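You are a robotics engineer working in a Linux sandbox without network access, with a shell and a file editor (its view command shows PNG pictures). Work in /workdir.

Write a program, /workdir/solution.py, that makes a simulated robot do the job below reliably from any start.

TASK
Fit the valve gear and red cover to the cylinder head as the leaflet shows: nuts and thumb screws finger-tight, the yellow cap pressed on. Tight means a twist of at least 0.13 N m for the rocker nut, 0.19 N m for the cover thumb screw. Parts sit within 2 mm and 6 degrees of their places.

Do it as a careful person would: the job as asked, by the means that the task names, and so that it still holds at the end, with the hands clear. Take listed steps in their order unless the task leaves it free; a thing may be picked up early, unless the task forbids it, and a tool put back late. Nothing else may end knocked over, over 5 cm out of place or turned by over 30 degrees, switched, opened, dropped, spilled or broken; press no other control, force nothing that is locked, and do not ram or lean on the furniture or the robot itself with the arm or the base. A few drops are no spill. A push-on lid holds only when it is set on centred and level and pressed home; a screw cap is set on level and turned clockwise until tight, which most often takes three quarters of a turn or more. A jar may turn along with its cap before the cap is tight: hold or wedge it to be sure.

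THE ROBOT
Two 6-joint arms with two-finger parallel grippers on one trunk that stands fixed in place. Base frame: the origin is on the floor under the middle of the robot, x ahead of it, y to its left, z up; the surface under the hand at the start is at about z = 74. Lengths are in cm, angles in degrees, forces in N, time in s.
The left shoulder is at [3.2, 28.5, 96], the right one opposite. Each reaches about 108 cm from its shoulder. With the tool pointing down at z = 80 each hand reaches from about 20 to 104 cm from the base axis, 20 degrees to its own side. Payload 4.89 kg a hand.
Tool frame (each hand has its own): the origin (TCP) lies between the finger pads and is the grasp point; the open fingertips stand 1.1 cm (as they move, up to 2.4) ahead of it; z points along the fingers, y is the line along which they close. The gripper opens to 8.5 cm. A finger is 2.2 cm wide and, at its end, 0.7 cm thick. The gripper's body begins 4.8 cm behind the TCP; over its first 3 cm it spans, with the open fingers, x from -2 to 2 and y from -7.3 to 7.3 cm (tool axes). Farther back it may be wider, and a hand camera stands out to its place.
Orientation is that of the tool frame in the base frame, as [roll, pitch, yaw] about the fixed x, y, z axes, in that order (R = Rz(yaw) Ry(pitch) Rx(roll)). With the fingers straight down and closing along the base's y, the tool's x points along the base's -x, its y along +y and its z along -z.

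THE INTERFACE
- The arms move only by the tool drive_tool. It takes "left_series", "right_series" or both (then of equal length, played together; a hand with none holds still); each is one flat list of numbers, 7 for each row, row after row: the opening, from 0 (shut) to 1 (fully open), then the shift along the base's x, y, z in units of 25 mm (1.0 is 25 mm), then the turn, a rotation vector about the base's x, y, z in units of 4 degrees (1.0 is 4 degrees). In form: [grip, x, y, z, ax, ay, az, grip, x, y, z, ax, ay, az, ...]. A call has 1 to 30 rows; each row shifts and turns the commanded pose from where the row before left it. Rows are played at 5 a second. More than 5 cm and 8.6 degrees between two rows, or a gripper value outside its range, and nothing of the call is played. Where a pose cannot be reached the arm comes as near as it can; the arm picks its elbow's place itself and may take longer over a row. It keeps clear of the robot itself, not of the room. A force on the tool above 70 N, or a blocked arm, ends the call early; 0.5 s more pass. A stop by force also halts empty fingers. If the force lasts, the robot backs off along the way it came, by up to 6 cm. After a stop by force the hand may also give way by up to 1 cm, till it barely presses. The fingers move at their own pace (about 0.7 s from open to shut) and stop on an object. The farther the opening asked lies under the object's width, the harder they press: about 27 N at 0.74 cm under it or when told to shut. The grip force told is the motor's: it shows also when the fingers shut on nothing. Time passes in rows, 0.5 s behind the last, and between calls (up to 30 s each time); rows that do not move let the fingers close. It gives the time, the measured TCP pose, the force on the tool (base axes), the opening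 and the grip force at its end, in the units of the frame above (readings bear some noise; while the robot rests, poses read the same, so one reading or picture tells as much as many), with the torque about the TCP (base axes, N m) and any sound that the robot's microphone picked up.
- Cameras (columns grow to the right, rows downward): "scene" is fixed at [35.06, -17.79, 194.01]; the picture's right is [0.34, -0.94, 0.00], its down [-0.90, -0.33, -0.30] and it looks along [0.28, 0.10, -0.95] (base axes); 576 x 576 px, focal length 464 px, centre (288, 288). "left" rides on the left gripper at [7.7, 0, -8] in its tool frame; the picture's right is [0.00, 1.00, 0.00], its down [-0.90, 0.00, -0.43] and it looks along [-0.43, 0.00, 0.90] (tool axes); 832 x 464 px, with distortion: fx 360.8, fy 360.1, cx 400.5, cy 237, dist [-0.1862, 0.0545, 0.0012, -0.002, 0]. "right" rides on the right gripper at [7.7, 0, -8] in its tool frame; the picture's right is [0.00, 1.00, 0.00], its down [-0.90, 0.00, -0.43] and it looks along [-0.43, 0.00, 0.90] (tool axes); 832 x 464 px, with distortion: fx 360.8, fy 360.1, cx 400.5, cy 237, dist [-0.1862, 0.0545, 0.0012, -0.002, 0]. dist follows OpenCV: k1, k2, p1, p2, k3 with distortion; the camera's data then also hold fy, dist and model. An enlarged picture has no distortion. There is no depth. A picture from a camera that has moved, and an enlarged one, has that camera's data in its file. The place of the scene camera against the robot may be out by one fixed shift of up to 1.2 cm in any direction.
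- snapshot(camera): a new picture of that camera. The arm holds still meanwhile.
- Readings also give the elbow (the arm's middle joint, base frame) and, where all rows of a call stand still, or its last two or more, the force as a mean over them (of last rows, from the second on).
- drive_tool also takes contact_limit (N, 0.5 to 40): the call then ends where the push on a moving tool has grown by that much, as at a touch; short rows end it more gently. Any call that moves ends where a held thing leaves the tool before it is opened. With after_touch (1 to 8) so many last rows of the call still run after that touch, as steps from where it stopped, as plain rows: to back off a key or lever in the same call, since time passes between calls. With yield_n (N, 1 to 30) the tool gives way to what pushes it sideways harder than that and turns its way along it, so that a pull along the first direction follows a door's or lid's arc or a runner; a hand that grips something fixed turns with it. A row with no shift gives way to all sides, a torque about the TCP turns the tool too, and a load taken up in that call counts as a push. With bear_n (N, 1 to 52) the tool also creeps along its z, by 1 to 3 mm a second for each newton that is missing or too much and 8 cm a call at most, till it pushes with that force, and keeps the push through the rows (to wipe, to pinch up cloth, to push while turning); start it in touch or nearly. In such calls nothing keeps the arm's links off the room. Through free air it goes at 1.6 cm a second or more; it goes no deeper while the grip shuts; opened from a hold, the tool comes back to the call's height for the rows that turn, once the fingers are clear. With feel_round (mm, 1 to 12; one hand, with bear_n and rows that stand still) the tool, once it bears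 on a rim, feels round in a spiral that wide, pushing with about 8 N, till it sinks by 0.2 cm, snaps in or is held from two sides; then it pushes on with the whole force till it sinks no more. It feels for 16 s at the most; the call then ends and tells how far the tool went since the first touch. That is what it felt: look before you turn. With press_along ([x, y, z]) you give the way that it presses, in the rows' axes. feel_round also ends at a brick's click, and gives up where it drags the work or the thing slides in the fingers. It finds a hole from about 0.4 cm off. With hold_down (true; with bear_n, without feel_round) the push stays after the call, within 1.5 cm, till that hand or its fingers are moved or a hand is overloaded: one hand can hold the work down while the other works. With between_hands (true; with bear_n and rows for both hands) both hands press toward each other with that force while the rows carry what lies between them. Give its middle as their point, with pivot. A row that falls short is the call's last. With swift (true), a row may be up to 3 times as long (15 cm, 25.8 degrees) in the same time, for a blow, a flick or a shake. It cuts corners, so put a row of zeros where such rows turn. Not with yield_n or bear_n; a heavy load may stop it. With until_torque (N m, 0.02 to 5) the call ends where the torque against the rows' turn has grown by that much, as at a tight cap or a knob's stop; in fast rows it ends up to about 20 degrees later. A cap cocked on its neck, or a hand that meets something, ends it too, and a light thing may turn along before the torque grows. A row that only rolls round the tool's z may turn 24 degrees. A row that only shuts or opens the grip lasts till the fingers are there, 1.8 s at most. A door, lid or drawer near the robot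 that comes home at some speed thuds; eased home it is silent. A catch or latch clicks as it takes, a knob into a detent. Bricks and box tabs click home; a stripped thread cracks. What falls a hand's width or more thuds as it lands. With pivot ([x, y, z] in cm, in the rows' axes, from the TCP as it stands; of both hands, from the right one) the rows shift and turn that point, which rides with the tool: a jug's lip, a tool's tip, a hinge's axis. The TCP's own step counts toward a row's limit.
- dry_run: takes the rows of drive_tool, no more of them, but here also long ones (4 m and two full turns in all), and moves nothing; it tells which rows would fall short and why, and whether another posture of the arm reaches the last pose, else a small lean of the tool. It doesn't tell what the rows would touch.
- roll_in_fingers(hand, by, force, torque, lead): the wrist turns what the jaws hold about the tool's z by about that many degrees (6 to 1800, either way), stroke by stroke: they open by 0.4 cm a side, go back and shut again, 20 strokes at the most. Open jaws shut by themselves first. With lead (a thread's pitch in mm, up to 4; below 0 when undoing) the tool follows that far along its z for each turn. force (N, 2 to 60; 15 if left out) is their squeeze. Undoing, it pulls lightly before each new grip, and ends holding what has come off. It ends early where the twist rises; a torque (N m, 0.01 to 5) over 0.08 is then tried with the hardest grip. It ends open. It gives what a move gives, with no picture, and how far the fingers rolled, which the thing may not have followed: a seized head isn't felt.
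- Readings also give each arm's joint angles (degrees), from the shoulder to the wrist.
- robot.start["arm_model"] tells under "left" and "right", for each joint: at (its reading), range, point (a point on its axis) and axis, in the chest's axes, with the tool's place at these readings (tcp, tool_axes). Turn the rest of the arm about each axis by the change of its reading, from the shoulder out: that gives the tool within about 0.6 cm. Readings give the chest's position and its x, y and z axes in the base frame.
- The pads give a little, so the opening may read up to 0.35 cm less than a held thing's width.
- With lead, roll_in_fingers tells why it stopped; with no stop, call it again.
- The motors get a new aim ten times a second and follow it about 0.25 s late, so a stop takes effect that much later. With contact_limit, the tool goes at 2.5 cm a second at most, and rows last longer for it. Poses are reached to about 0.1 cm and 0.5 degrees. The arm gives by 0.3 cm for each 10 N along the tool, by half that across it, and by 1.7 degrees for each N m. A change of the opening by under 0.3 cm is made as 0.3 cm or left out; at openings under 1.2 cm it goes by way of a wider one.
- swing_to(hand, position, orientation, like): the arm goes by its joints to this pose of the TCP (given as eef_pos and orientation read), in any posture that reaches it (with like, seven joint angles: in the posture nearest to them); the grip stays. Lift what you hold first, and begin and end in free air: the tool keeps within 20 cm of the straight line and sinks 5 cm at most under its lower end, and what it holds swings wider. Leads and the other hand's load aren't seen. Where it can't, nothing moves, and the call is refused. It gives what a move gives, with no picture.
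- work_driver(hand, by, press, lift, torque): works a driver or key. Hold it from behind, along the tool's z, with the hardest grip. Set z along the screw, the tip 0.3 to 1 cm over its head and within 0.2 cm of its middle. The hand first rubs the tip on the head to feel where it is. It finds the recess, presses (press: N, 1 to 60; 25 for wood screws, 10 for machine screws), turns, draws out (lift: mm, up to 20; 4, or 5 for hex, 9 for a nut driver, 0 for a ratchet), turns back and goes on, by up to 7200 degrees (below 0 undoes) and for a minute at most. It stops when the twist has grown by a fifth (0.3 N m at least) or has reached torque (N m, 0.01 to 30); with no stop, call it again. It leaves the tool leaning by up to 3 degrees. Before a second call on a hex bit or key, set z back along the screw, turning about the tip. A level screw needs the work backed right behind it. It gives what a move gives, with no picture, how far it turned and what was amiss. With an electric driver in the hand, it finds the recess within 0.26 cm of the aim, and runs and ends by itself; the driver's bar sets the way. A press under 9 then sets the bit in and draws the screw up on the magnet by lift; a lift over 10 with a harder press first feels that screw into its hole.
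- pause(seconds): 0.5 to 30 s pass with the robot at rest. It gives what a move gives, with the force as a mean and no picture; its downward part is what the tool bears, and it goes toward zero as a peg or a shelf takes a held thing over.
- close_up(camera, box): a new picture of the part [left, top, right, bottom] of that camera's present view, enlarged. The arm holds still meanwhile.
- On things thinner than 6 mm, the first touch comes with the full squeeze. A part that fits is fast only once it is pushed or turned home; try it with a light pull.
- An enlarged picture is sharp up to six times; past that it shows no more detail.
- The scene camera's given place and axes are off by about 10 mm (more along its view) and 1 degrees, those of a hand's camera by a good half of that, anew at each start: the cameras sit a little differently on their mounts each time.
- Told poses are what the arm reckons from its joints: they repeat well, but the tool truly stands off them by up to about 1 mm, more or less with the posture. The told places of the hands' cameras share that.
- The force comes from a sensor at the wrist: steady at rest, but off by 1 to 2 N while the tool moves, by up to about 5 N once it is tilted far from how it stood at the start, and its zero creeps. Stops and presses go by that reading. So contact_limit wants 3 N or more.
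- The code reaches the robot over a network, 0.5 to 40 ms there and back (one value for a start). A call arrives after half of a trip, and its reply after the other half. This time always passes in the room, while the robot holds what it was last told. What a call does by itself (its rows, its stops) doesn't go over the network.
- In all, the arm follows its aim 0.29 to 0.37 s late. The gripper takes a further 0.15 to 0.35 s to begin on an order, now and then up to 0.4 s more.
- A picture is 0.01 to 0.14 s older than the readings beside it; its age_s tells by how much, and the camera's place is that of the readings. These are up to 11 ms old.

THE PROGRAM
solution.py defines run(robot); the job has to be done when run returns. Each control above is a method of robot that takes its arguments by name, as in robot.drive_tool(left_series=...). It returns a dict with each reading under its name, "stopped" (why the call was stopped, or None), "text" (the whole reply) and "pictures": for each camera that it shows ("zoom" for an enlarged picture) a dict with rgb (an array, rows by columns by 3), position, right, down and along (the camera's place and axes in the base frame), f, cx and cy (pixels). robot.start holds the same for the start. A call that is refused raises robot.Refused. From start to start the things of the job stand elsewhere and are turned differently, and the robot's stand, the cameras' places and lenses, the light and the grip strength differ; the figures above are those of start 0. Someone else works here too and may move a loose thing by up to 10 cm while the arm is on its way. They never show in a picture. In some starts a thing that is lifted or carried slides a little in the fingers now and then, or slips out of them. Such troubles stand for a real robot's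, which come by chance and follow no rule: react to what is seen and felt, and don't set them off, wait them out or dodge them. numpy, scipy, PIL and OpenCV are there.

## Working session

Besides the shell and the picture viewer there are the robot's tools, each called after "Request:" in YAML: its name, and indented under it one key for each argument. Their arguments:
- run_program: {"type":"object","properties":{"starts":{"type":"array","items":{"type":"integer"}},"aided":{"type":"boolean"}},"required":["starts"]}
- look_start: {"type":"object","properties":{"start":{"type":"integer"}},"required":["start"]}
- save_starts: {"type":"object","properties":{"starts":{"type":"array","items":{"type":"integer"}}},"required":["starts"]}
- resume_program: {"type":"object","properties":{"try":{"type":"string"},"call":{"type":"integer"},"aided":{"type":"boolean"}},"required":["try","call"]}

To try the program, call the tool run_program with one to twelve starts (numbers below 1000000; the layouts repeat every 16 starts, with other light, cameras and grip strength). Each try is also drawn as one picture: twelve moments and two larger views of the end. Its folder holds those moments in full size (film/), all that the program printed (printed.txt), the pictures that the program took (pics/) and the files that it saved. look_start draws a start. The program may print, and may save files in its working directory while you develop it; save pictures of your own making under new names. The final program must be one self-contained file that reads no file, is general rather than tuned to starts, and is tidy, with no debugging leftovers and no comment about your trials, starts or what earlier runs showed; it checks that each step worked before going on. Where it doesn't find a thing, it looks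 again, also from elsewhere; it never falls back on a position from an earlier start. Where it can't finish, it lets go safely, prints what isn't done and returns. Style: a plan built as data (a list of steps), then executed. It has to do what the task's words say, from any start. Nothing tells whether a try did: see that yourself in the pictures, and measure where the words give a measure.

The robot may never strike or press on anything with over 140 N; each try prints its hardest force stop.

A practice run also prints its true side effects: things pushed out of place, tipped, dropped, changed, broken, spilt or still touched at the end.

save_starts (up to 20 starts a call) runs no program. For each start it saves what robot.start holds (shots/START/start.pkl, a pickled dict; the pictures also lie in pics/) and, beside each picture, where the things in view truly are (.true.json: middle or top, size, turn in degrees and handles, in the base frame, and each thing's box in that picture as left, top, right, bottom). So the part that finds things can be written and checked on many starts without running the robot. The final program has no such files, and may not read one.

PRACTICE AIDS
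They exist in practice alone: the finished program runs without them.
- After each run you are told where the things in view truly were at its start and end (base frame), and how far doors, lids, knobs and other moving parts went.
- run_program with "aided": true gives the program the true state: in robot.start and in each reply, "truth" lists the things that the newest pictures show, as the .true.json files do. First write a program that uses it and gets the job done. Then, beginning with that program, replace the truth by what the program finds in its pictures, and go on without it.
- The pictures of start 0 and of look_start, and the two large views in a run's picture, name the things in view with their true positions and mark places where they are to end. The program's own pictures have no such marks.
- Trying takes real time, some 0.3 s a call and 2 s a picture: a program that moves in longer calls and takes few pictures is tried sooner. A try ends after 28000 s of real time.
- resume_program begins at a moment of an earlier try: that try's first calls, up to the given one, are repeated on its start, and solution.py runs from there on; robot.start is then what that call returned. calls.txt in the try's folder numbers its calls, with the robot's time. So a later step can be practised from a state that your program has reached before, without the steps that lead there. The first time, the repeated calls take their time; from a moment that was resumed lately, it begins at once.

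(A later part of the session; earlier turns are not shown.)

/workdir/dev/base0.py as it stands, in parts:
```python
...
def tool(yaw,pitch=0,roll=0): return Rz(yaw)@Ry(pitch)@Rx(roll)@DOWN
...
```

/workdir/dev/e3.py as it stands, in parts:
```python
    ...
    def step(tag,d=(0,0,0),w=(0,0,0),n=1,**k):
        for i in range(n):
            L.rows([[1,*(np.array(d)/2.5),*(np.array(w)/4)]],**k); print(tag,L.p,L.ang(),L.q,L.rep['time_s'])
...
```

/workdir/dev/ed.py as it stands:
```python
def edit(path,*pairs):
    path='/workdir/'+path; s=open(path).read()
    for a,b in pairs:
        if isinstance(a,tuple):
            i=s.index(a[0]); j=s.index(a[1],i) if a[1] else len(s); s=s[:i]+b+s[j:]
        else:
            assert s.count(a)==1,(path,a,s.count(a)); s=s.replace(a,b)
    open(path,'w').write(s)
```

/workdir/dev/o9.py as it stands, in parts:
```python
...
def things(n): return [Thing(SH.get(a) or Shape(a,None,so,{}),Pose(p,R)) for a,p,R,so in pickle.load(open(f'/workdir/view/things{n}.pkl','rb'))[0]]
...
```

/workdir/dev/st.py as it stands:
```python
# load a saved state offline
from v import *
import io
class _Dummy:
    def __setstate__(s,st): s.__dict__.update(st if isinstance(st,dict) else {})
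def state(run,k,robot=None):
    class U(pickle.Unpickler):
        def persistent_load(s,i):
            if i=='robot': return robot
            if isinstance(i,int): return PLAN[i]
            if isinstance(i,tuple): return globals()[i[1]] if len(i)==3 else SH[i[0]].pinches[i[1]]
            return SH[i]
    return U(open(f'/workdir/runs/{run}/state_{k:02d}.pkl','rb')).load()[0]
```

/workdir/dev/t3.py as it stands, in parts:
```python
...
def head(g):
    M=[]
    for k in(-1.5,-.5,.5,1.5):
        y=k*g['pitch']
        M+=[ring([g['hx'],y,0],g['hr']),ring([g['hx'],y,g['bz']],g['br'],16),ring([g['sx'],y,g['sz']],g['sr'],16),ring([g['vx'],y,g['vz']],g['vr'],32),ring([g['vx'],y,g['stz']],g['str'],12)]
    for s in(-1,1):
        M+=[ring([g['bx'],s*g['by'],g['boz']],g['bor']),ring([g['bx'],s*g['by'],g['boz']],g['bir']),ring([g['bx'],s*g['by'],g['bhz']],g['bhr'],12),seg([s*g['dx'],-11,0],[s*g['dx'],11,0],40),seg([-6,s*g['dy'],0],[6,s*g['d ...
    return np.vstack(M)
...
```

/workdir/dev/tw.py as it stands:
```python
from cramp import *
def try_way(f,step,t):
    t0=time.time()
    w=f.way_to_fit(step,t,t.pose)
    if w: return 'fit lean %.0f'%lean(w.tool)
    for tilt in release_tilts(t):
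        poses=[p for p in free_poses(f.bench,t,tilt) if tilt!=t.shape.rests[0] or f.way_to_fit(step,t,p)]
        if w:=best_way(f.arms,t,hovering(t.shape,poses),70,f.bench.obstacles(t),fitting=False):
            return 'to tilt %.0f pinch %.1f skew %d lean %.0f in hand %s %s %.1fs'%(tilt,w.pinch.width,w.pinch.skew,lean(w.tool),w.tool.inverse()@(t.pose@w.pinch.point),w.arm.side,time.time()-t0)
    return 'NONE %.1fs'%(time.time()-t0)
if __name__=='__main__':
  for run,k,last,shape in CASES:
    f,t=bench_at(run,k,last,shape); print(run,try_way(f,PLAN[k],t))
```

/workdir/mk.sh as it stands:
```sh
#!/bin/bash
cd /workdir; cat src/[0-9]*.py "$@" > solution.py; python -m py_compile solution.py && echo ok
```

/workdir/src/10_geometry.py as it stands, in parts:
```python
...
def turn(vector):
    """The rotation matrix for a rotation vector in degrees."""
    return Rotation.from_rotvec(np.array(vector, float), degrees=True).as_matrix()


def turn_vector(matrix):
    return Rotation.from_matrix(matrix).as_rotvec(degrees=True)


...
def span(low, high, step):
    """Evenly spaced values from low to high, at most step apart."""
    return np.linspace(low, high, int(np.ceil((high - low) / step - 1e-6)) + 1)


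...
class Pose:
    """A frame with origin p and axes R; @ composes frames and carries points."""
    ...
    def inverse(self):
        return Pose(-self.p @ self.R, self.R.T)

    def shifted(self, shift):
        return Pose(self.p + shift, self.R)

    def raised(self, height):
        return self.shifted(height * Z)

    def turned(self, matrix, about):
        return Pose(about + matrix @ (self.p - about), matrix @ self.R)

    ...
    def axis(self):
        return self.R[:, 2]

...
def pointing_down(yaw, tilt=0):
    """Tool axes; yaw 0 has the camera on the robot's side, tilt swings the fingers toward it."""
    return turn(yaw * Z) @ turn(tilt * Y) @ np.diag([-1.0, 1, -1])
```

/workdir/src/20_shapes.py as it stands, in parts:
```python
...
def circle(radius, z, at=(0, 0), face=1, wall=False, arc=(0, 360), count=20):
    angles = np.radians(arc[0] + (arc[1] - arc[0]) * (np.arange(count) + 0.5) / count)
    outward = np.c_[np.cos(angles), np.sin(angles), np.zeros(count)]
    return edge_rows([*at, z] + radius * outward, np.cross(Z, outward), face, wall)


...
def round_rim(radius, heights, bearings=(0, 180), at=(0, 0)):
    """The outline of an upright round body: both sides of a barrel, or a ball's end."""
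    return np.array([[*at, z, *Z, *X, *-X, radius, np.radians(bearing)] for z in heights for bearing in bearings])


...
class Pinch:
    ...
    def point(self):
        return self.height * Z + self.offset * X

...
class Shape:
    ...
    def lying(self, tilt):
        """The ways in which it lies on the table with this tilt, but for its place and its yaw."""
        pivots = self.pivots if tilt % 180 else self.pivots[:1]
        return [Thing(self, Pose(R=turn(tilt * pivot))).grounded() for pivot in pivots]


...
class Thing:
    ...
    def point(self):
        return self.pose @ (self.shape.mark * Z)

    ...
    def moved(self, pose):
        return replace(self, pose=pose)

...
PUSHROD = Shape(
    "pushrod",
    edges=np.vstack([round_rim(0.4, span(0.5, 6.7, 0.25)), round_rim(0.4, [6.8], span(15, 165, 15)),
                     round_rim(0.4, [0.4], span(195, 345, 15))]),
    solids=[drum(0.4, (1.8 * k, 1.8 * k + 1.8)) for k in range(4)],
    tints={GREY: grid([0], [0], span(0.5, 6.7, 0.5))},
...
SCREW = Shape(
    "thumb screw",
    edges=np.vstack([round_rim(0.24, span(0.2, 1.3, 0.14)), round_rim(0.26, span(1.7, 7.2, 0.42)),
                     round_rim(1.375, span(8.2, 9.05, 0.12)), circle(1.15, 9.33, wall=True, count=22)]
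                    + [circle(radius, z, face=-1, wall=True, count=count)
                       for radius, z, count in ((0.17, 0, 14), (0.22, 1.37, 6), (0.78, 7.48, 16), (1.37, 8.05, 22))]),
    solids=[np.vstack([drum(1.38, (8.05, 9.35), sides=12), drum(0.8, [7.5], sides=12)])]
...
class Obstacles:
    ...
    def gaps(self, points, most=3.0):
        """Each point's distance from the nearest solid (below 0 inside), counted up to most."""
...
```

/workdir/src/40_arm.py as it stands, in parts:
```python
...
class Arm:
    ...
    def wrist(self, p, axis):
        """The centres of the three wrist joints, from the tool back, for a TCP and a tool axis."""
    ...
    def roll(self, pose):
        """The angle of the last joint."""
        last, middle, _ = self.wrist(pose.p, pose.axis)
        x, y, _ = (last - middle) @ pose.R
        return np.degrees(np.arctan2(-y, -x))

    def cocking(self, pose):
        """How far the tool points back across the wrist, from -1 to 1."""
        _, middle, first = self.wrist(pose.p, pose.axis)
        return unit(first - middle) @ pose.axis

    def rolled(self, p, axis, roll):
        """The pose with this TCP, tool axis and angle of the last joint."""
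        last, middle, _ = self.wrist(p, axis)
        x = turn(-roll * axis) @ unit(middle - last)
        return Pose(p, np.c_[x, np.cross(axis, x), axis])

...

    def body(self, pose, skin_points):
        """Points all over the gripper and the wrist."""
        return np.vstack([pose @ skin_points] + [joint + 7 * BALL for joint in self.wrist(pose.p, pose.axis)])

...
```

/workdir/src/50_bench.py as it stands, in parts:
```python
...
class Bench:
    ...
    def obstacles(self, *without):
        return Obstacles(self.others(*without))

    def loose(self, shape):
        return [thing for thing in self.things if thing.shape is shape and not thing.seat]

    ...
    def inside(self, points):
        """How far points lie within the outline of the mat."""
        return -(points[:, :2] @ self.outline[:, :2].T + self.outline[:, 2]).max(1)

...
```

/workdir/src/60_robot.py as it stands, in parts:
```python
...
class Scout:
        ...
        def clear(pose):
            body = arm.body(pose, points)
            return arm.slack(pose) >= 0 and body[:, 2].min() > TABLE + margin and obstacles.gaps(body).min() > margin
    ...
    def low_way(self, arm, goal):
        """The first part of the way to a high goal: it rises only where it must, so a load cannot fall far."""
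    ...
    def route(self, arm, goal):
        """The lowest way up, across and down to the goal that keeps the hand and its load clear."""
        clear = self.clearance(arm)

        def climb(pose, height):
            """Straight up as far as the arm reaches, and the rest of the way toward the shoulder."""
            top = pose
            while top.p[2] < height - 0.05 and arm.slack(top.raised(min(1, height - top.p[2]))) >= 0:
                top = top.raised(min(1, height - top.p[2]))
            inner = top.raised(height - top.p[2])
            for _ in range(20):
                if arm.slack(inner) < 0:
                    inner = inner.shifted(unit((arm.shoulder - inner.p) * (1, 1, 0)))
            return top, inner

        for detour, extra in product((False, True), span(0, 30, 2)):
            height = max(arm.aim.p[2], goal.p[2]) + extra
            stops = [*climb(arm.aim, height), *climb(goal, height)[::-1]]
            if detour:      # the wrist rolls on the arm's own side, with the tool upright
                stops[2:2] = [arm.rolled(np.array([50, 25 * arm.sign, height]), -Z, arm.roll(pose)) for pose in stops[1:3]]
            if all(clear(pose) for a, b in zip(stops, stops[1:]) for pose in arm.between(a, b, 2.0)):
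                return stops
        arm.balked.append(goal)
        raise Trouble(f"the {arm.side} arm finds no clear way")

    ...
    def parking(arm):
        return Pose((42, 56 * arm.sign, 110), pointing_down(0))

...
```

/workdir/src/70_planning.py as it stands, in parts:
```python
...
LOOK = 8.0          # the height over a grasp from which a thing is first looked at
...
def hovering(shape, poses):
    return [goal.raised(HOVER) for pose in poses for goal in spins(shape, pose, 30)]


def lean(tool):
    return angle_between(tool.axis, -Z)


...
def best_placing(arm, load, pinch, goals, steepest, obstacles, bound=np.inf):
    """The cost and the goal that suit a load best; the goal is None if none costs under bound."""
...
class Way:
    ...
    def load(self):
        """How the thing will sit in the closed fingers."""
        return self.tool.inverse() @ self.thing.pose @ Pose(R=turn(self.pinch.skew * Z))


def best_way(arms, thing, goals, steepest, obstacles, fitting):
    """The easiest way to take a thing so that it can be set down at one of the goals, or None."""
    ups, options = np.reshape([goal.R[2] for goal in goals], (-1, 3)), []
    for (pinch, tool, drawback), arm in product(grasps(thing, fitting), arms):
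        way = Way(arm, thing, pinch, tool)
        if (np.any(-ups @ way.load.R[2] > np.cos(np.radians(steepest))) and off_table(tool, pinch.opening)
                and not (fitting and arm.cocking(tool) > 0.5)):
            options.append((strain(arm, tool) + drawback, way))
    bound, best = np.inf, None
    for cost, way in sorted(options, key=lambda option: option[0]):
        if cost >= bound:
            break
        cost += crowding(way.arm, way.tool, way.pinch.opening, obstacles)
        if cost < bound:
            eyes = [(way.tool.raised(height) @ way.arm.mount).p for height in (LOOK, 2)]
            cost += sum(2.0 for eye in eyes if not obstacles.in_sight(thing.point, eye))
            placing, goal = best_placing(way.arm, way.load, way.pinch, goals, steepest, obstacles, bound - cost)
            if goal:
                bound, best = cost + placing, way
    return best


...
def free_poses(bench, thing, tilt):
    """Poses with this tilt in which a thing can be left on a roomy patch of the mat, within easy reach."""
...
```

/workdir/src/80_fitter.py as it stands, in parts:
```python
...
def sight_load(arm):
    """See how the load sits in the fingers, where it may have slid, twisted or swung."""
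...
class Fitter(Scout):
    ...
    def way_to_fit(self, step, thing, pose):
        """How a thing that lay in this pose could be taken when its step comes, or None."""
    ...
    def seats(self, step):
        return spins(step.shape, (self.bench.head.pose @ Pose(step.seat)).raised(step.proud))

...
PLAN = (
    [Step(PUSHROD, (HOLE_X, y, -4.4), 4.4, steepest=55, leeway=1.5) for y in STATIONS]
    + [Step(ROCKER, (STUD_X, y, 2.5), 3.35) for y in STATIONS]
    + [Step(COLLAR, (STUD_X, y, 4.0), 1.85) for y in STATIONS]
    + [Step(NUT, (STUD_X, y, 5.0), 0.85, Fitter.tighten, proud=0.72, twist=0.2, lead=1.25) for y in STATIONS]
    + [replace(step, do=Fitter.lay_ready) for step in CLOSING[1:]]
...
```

View /workdir/view/a.png

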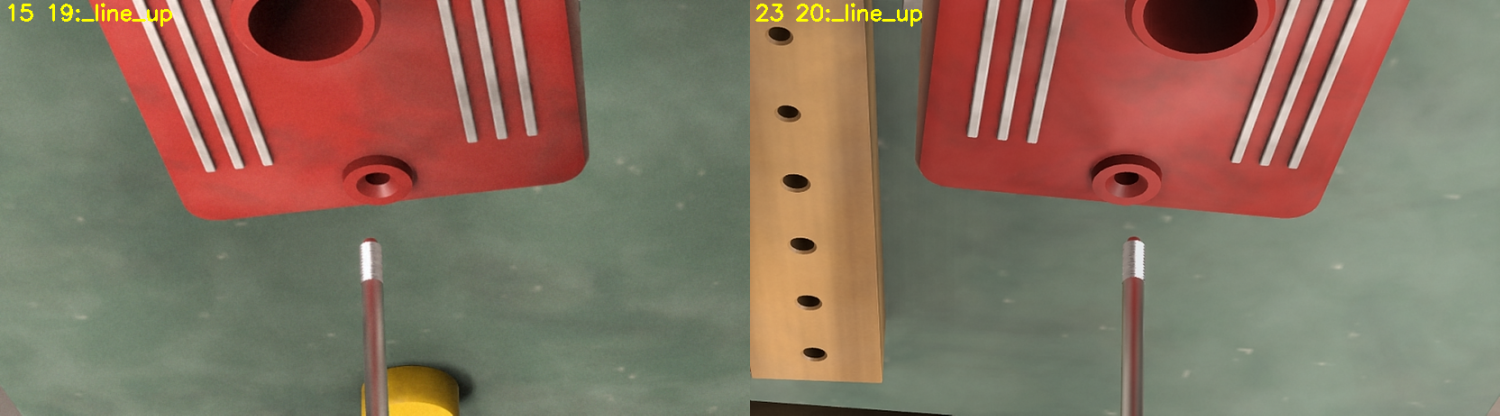

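```bash
cd /workdir/dev; export OMP_NUM_THREADS=1 OPENBLAS_NUM_THREADS=1; cat > sw3.py <<'E'
from sw2 import *
np.set_printoptions(precision=1,suppress=True,linewidth=250)
def model(rt=.24,rs=.26,z0=0,r0=.17,z1=1.37,rk=1.375):
    return np.vstack([round_rim(rt, span(0.2, 1.3, 0.14)), round_rim(rs, span(1.7, 7.2, 0.42)),
                     round_rim(rk, span(8.2, 9.05, 0.12)), circle(1.15, 9.33, wall=True, count=22)]
                    + [circle(radius, z, face=-1, wall=True, count=count)
                       for radius, z, count in ((r0, z0, 14), (0.22, z1, 6), (0.78, 7.48, 16), (1.37, 8.05, 22))])
C=sorted(cases,key=lambda c:round(lean(c[3].pose)/4))
print(np.array([lean(c[3].pose) for c in C]))
for k in eval(sys.argv[1]):
    SCREW.edges=model(**k); out=[]
    for run,i,v,arm,prior,*_ in C:
        arm.load=prior; arm.look_at=lambda *a:v; sight_load(arm); out.append(turn_vector(arm.load.pose.R@prior.pose.R.T)[1])
    print(k,np.array(out),np.median(out),flush=True)
E
python sw3.py "[dict(z0=.14,r0=.2),dict(z0=.14,r0=.2,z1=1.45)]" > /tmp/a.txt & python sw3.py "[dict(z0=.18,r0=.22,z1=1.45),dict(z0=.18,r0=.22,z1=1.52)]"; wait; cat /tmp/a.txt
```

```text
[41.9 42.  41.8 41.8 41.7 41.7 41.7 41.8 41.6 41.7 41.8 41.7 41.7 41.8 42.1 42.3 42.  42.1 42.1 42.1 42.1 42.  42.2 49.9 57.8 57.7 57.6 57.3 57.6 57.4 57.9 57.5 58. ]
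{'z0': 0.18, 'r0': 0.22, 'z1': 1.45} [-0.9 -0.3 -0.7 -0.6 -0.9 -1.6 -0.8 -0.6 -0.8 -0.3 -0.8 -1.2 -0.4 -0.8 -0.8 -0.1 -0.5 -0.6 -5.  -0.8 -0.9 -0.6 -0.6 -1.3 -1.7 -0.8 -1.2 -2.3 -3.5 -1.7 -1.  -2.1 -0.5] -0.7992071788136814
{'z0': 0.18, 'r0': 0.22, 'z1': 1.52} [-0.7 -0.2 -0.5 -0.6 -0.6 -1.5 -0.7 -0.6 -0.7 -0.3 -0.6 -0.9 -0.3 -0.8 -0.7 -0.1 -0.4 -0.4  0.1 -0.6 -0.8 -0.5 -0.6 -1.3 -1.1 -0.9 -1.1 -2.3 -3.6 -1.5 -0.9 -2.2 -0.4] -0.6820760572729798
[41.9 42.  41.8 41.8 41.7 41.7 41.7 41.8 41.6 41.7 41.8 41.7 41.7 41.8 42.1 42.3 42.  42.1 42.1 42.1 42.1 42.  42.2 49.9 57.8 57.7 57.6 57.3 57.6 57.4 57.9 57.5 58. ]
{'z0': 0.14, 'r0': 0.2} [-1.  -0.4 -0.4 -0.8 -1.  -0.  -0.9 -0.7 -0.9 -0.4 -1.  -1.3 -0.5 -0.9 -0.9 -0.3 -0.6 -0.7 -2.5 -0.7 -1.  -0.7 -0.8 -1.6 -1.9 -1.2 -1.3 -3.1 -4.1 -2.2 -1.3 -2.1 -0.7] -0.9069328533251465
{'z0': 0.14, 'r0': 0.2, 'z1': 1.45} [-1.  -0.3 -0.7 -0.8 -0.9 -1.5 -0.9 -0.7 -0.9 -0.4 -0.9 -1.2 -0.6 -0.9 -0.9 -0.3 -0.5 -0.6 -5.7 -0.8 -1.  -0.8 -0.8 -1.4 -1.8 -1.  -1.3 -3.1 -3.7 -2.1 -1.2 -2.4 -0.7] -0.8969202595471808
```

```bash
cd /workdir/dev; export OMP_NUM_THREADS=1 OPENBLAS_NUM_THREADS=1; python - <<'E'
from ed import edit
edit('src/20_shapes.py',('((0.17, 0, 14), (0.22, 1.37, 6),','((0.22, 0.17, 14), (0.22, 1.45, 6),'))
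E
../mk.sh; cat > mr.py <<'E'
# mr.py SHAPE N seed: do routes exist for the planned ways?
from tw import *
shape=SH[sys.argv[1].replace('_',' ')]; N=int(sys.argv[2]); rng=np.random.default_rng(int(sys.argv[3]))
K={PUSHROD:2,SCREW:19}[shape]; out=[]
def leg(f,arm,a,b):
    arm.aim=arm.pose=a
    if arm.load:
        lw=f.low_way(arm,b)
        if lw: arm.aim=arm.pose=lw[-1]
    try: return 'detour' if len(f.route(arm,b))>4 else 'ok'
    except Trouble: return 'FAIL'
for n in range(N):
    run='032_start%d'%rng.choice([110,112,114,115,117]); f=state(run,K); B=f.bench; step=PLAN[K+int(rng.integers(2))]
    t=B.loose(shape)[0]; B.things.remove(t); O=B.obstacles()
    while True:
        s=shape.lying(shape.rests[0])[0]; s=s.moved(s.pose.turned(turn(rng.uniform(0,360)*Z),s.middle))
        s=s.moved(s.pose.shifted((np.array([rng.uniform(38,70 if n%2 else 92),rng.uniform(-48,48),0])-s.middle)*(1,1,0)))
        if O.gaps(s.skin).min()>2 and B.inside(s.corners).min()>1: break
    B.things.append(s); w=f.way_to_fit(step,s,s.pose); kind='fit'
    if w: goal=best_placing(w.arm,w.load,w.pinch,f.seats(step),step.steepest,B.obstacles(s))[1].raised(step.entry-step.proud+1.6)
    else:
        kind='relay'; tilt=shape.rests[0]
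        poses=[p for p in free_poses(B,s,tilt) if f.way_to_fit(step,s,p)]
        w=best_way(f.arms,s,hovering(shape,poses),70,B.obstacles(s),fitting=False)
        if not w: print('NONE',s.point,s.pose.axis); continue
        goal=best_placing(w.arm,w.load,w.pinch,hovering(shape,poses),75,B.obstacles(s))[1].raised(2.5)
    arm=w.arm; arm.asked=arm.opening=w.pinch.opening
    r=[leg(f,arm,a,w.tool.raised(LOOK)) for a in (f.parking(arm),Pose(B.head.pose.p+16*Z,pointing_down(60)))]
    B.things.remove(s); arm.load=s.moved(w.load); arm.pinch=w.pinch; tool=goal@w.load.inverse()
    r.append(leg(f,arm,w.tool.raised(4),tool)); arm.load=None; r.append(leg(f,arm,tool,f.parking(arm)))
    first=arm.wrist(w.tool.p,w.tool.axis)[2]-arm.shoulder; hd=np.degrees(np.arctan2(-arm.sign*first[1],first[0]))
    out.append((kind,set(r)=={'ok'},hd))
    if set(r)!={'ok'} or hd>52: print(kind,arm.side,s.point.round(),s.pose.axis.round(1),'lean %.0f heading %.0f'%(lean(w.tool),hd),r,flush=True)
print(len(out),'relay',sum(k=='relay' for k,_,_ in out),'plain',sum(o for _,o,_ in out),'max heading',max(h for *_,h in out))
E
timeout 400 python mr.py thumb_screw 50 1 > /tmp/a.txt 2>&1 & timeout 400 python mr.py pushrod 40 2; wait; cat /tmp/a.txt
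```

```text
ok
fit left [ 58. -37.  74.] [-1.   0.2  0. ] lean 40 heading 56 ['ok', 'ok', 'ok', 'ok']
40 relay 16 plain 40 max heading 55.8130307907622
fit right [45. 27. 75.] [-1.  -0.2  0.1] lean 40 heading 60 ['ok', 'ok', 'ok', 'ok']
fit left [43. 28. 75.] [ 0.5 -0.9  0.1] lean 40 heading 18 ['FAIL', 'ok', 'ok', 'ok']
fit left [ 42. -40.  75.] [-0.2  1.   0.1] lean 40 heading 52 ['ok', 'ok', 'ok', 'ok']
fit left [ 49. -45.  75.] [-0.9  0.5  0.1] lean 40 heading 61 ['ok', 'ok', 'ok', 'ok']
50 relay 13 plain 49 max heading 60.808033870479626
```

```bash
cd /workdir/dev; export OMP_NUM_THREADS=1 OPENBLAS_NUM_THREADS=1; python - <<'E'
from ed import edit
edit('src/60_robot.py',
(('        for detour, extra in product(','            if all(clear(pose) for a, b in zip(stops'),
'''        for detour, extra in product((False, True), span(0, 30, 2)):
            height = (min if detour else max)(arm.aim.p[2], goal.p[2]) + extra
            start, end = (climb(pose, max(height, pose.p[2])) for pose in (arm.aim, goal))
            upright = [arm.rolled(np.array([50, 25 * arm.sign, inner.p[2]]), -Z, arm.roll(inner)) for _, inner in (start, end)]
            stops = [*start, *upright * detour, *end[::-1]]
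'''),
('''        """The lowest way up, across and down to the goal that keeps the hand and its load clear."""
''','''        """The lowest way up, across and down to the goal that keeps the hand and its load clear.

        If there is no straight one, the hand goes by the arm's own side and rolls there, upright.
        """
'''))
edit('src/40_arm.py',
('''    def body(self, pose, skin_points):''','''    def at_ease(self, pose):
        """Whether the wrist is not cocked far back, and the arm does not reach far across the trunk."""
        x, y, _ = self.wrist(pose.p, pose.axis)[2] - self.shoulder
        return self.cocking(pose) < 0.5 and -self.sign * y < 1.3 * x

    def body(self, pose, skin_points):'''))
edit('src/70_planning.py',('and not (fitting and arm.cocking(tool) > 0.5)):','and (arm.at_ease(tool) or not fitting)):'))
E
../mk.sh; timeout 500 python mr.py thumb_screw 50 1 > /tmp/a.txt 2>&1 & timeout 500 python mr.py thumb_screw 60 5; wait; cat /tmp/a.txt
```

```text
ok
60 relay 22 plain 60 max heading 46.66313554942489
fit left [43. 28. 75.] [ 0.5 -0.9  0.1] lean 40 heading 18 ['detour', 'ok', 'ok', 'ok']
fit left [ 42. -40.  75.] [-0.2  1.   0.1] lean 40 heading 52 ['ok', 'ok', 'ok', 'ok']
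50 relay 15 plain 49 max heading 52.38531781279094
```

```bash
cd /workdir && ./mk.sh dev/dbg.py && cp -r src src_bak_034
```

```text
ok
```

```bash
cd /workdir; ls; wc -l solution.py; tail -5 solution.py
```

```text
__pycache__
dev
mk.sh
pics
rs.sh
runs
shots
solution.py
src
src_bak_026
src_bak_028
src_bak_032
src_bak_034
start0
tr.sh
view
1953 solution.py
_ins=Fitter.inspect
def _inspect(self,arm,thing,step,felt=False):
    try: return _ins(self,arm,thing,step,felt)
    finally: _trace('   inspected',step.shape.name,'rolled',self.rolled,'felt',felt)
Fitter.inspect=_inspect
```

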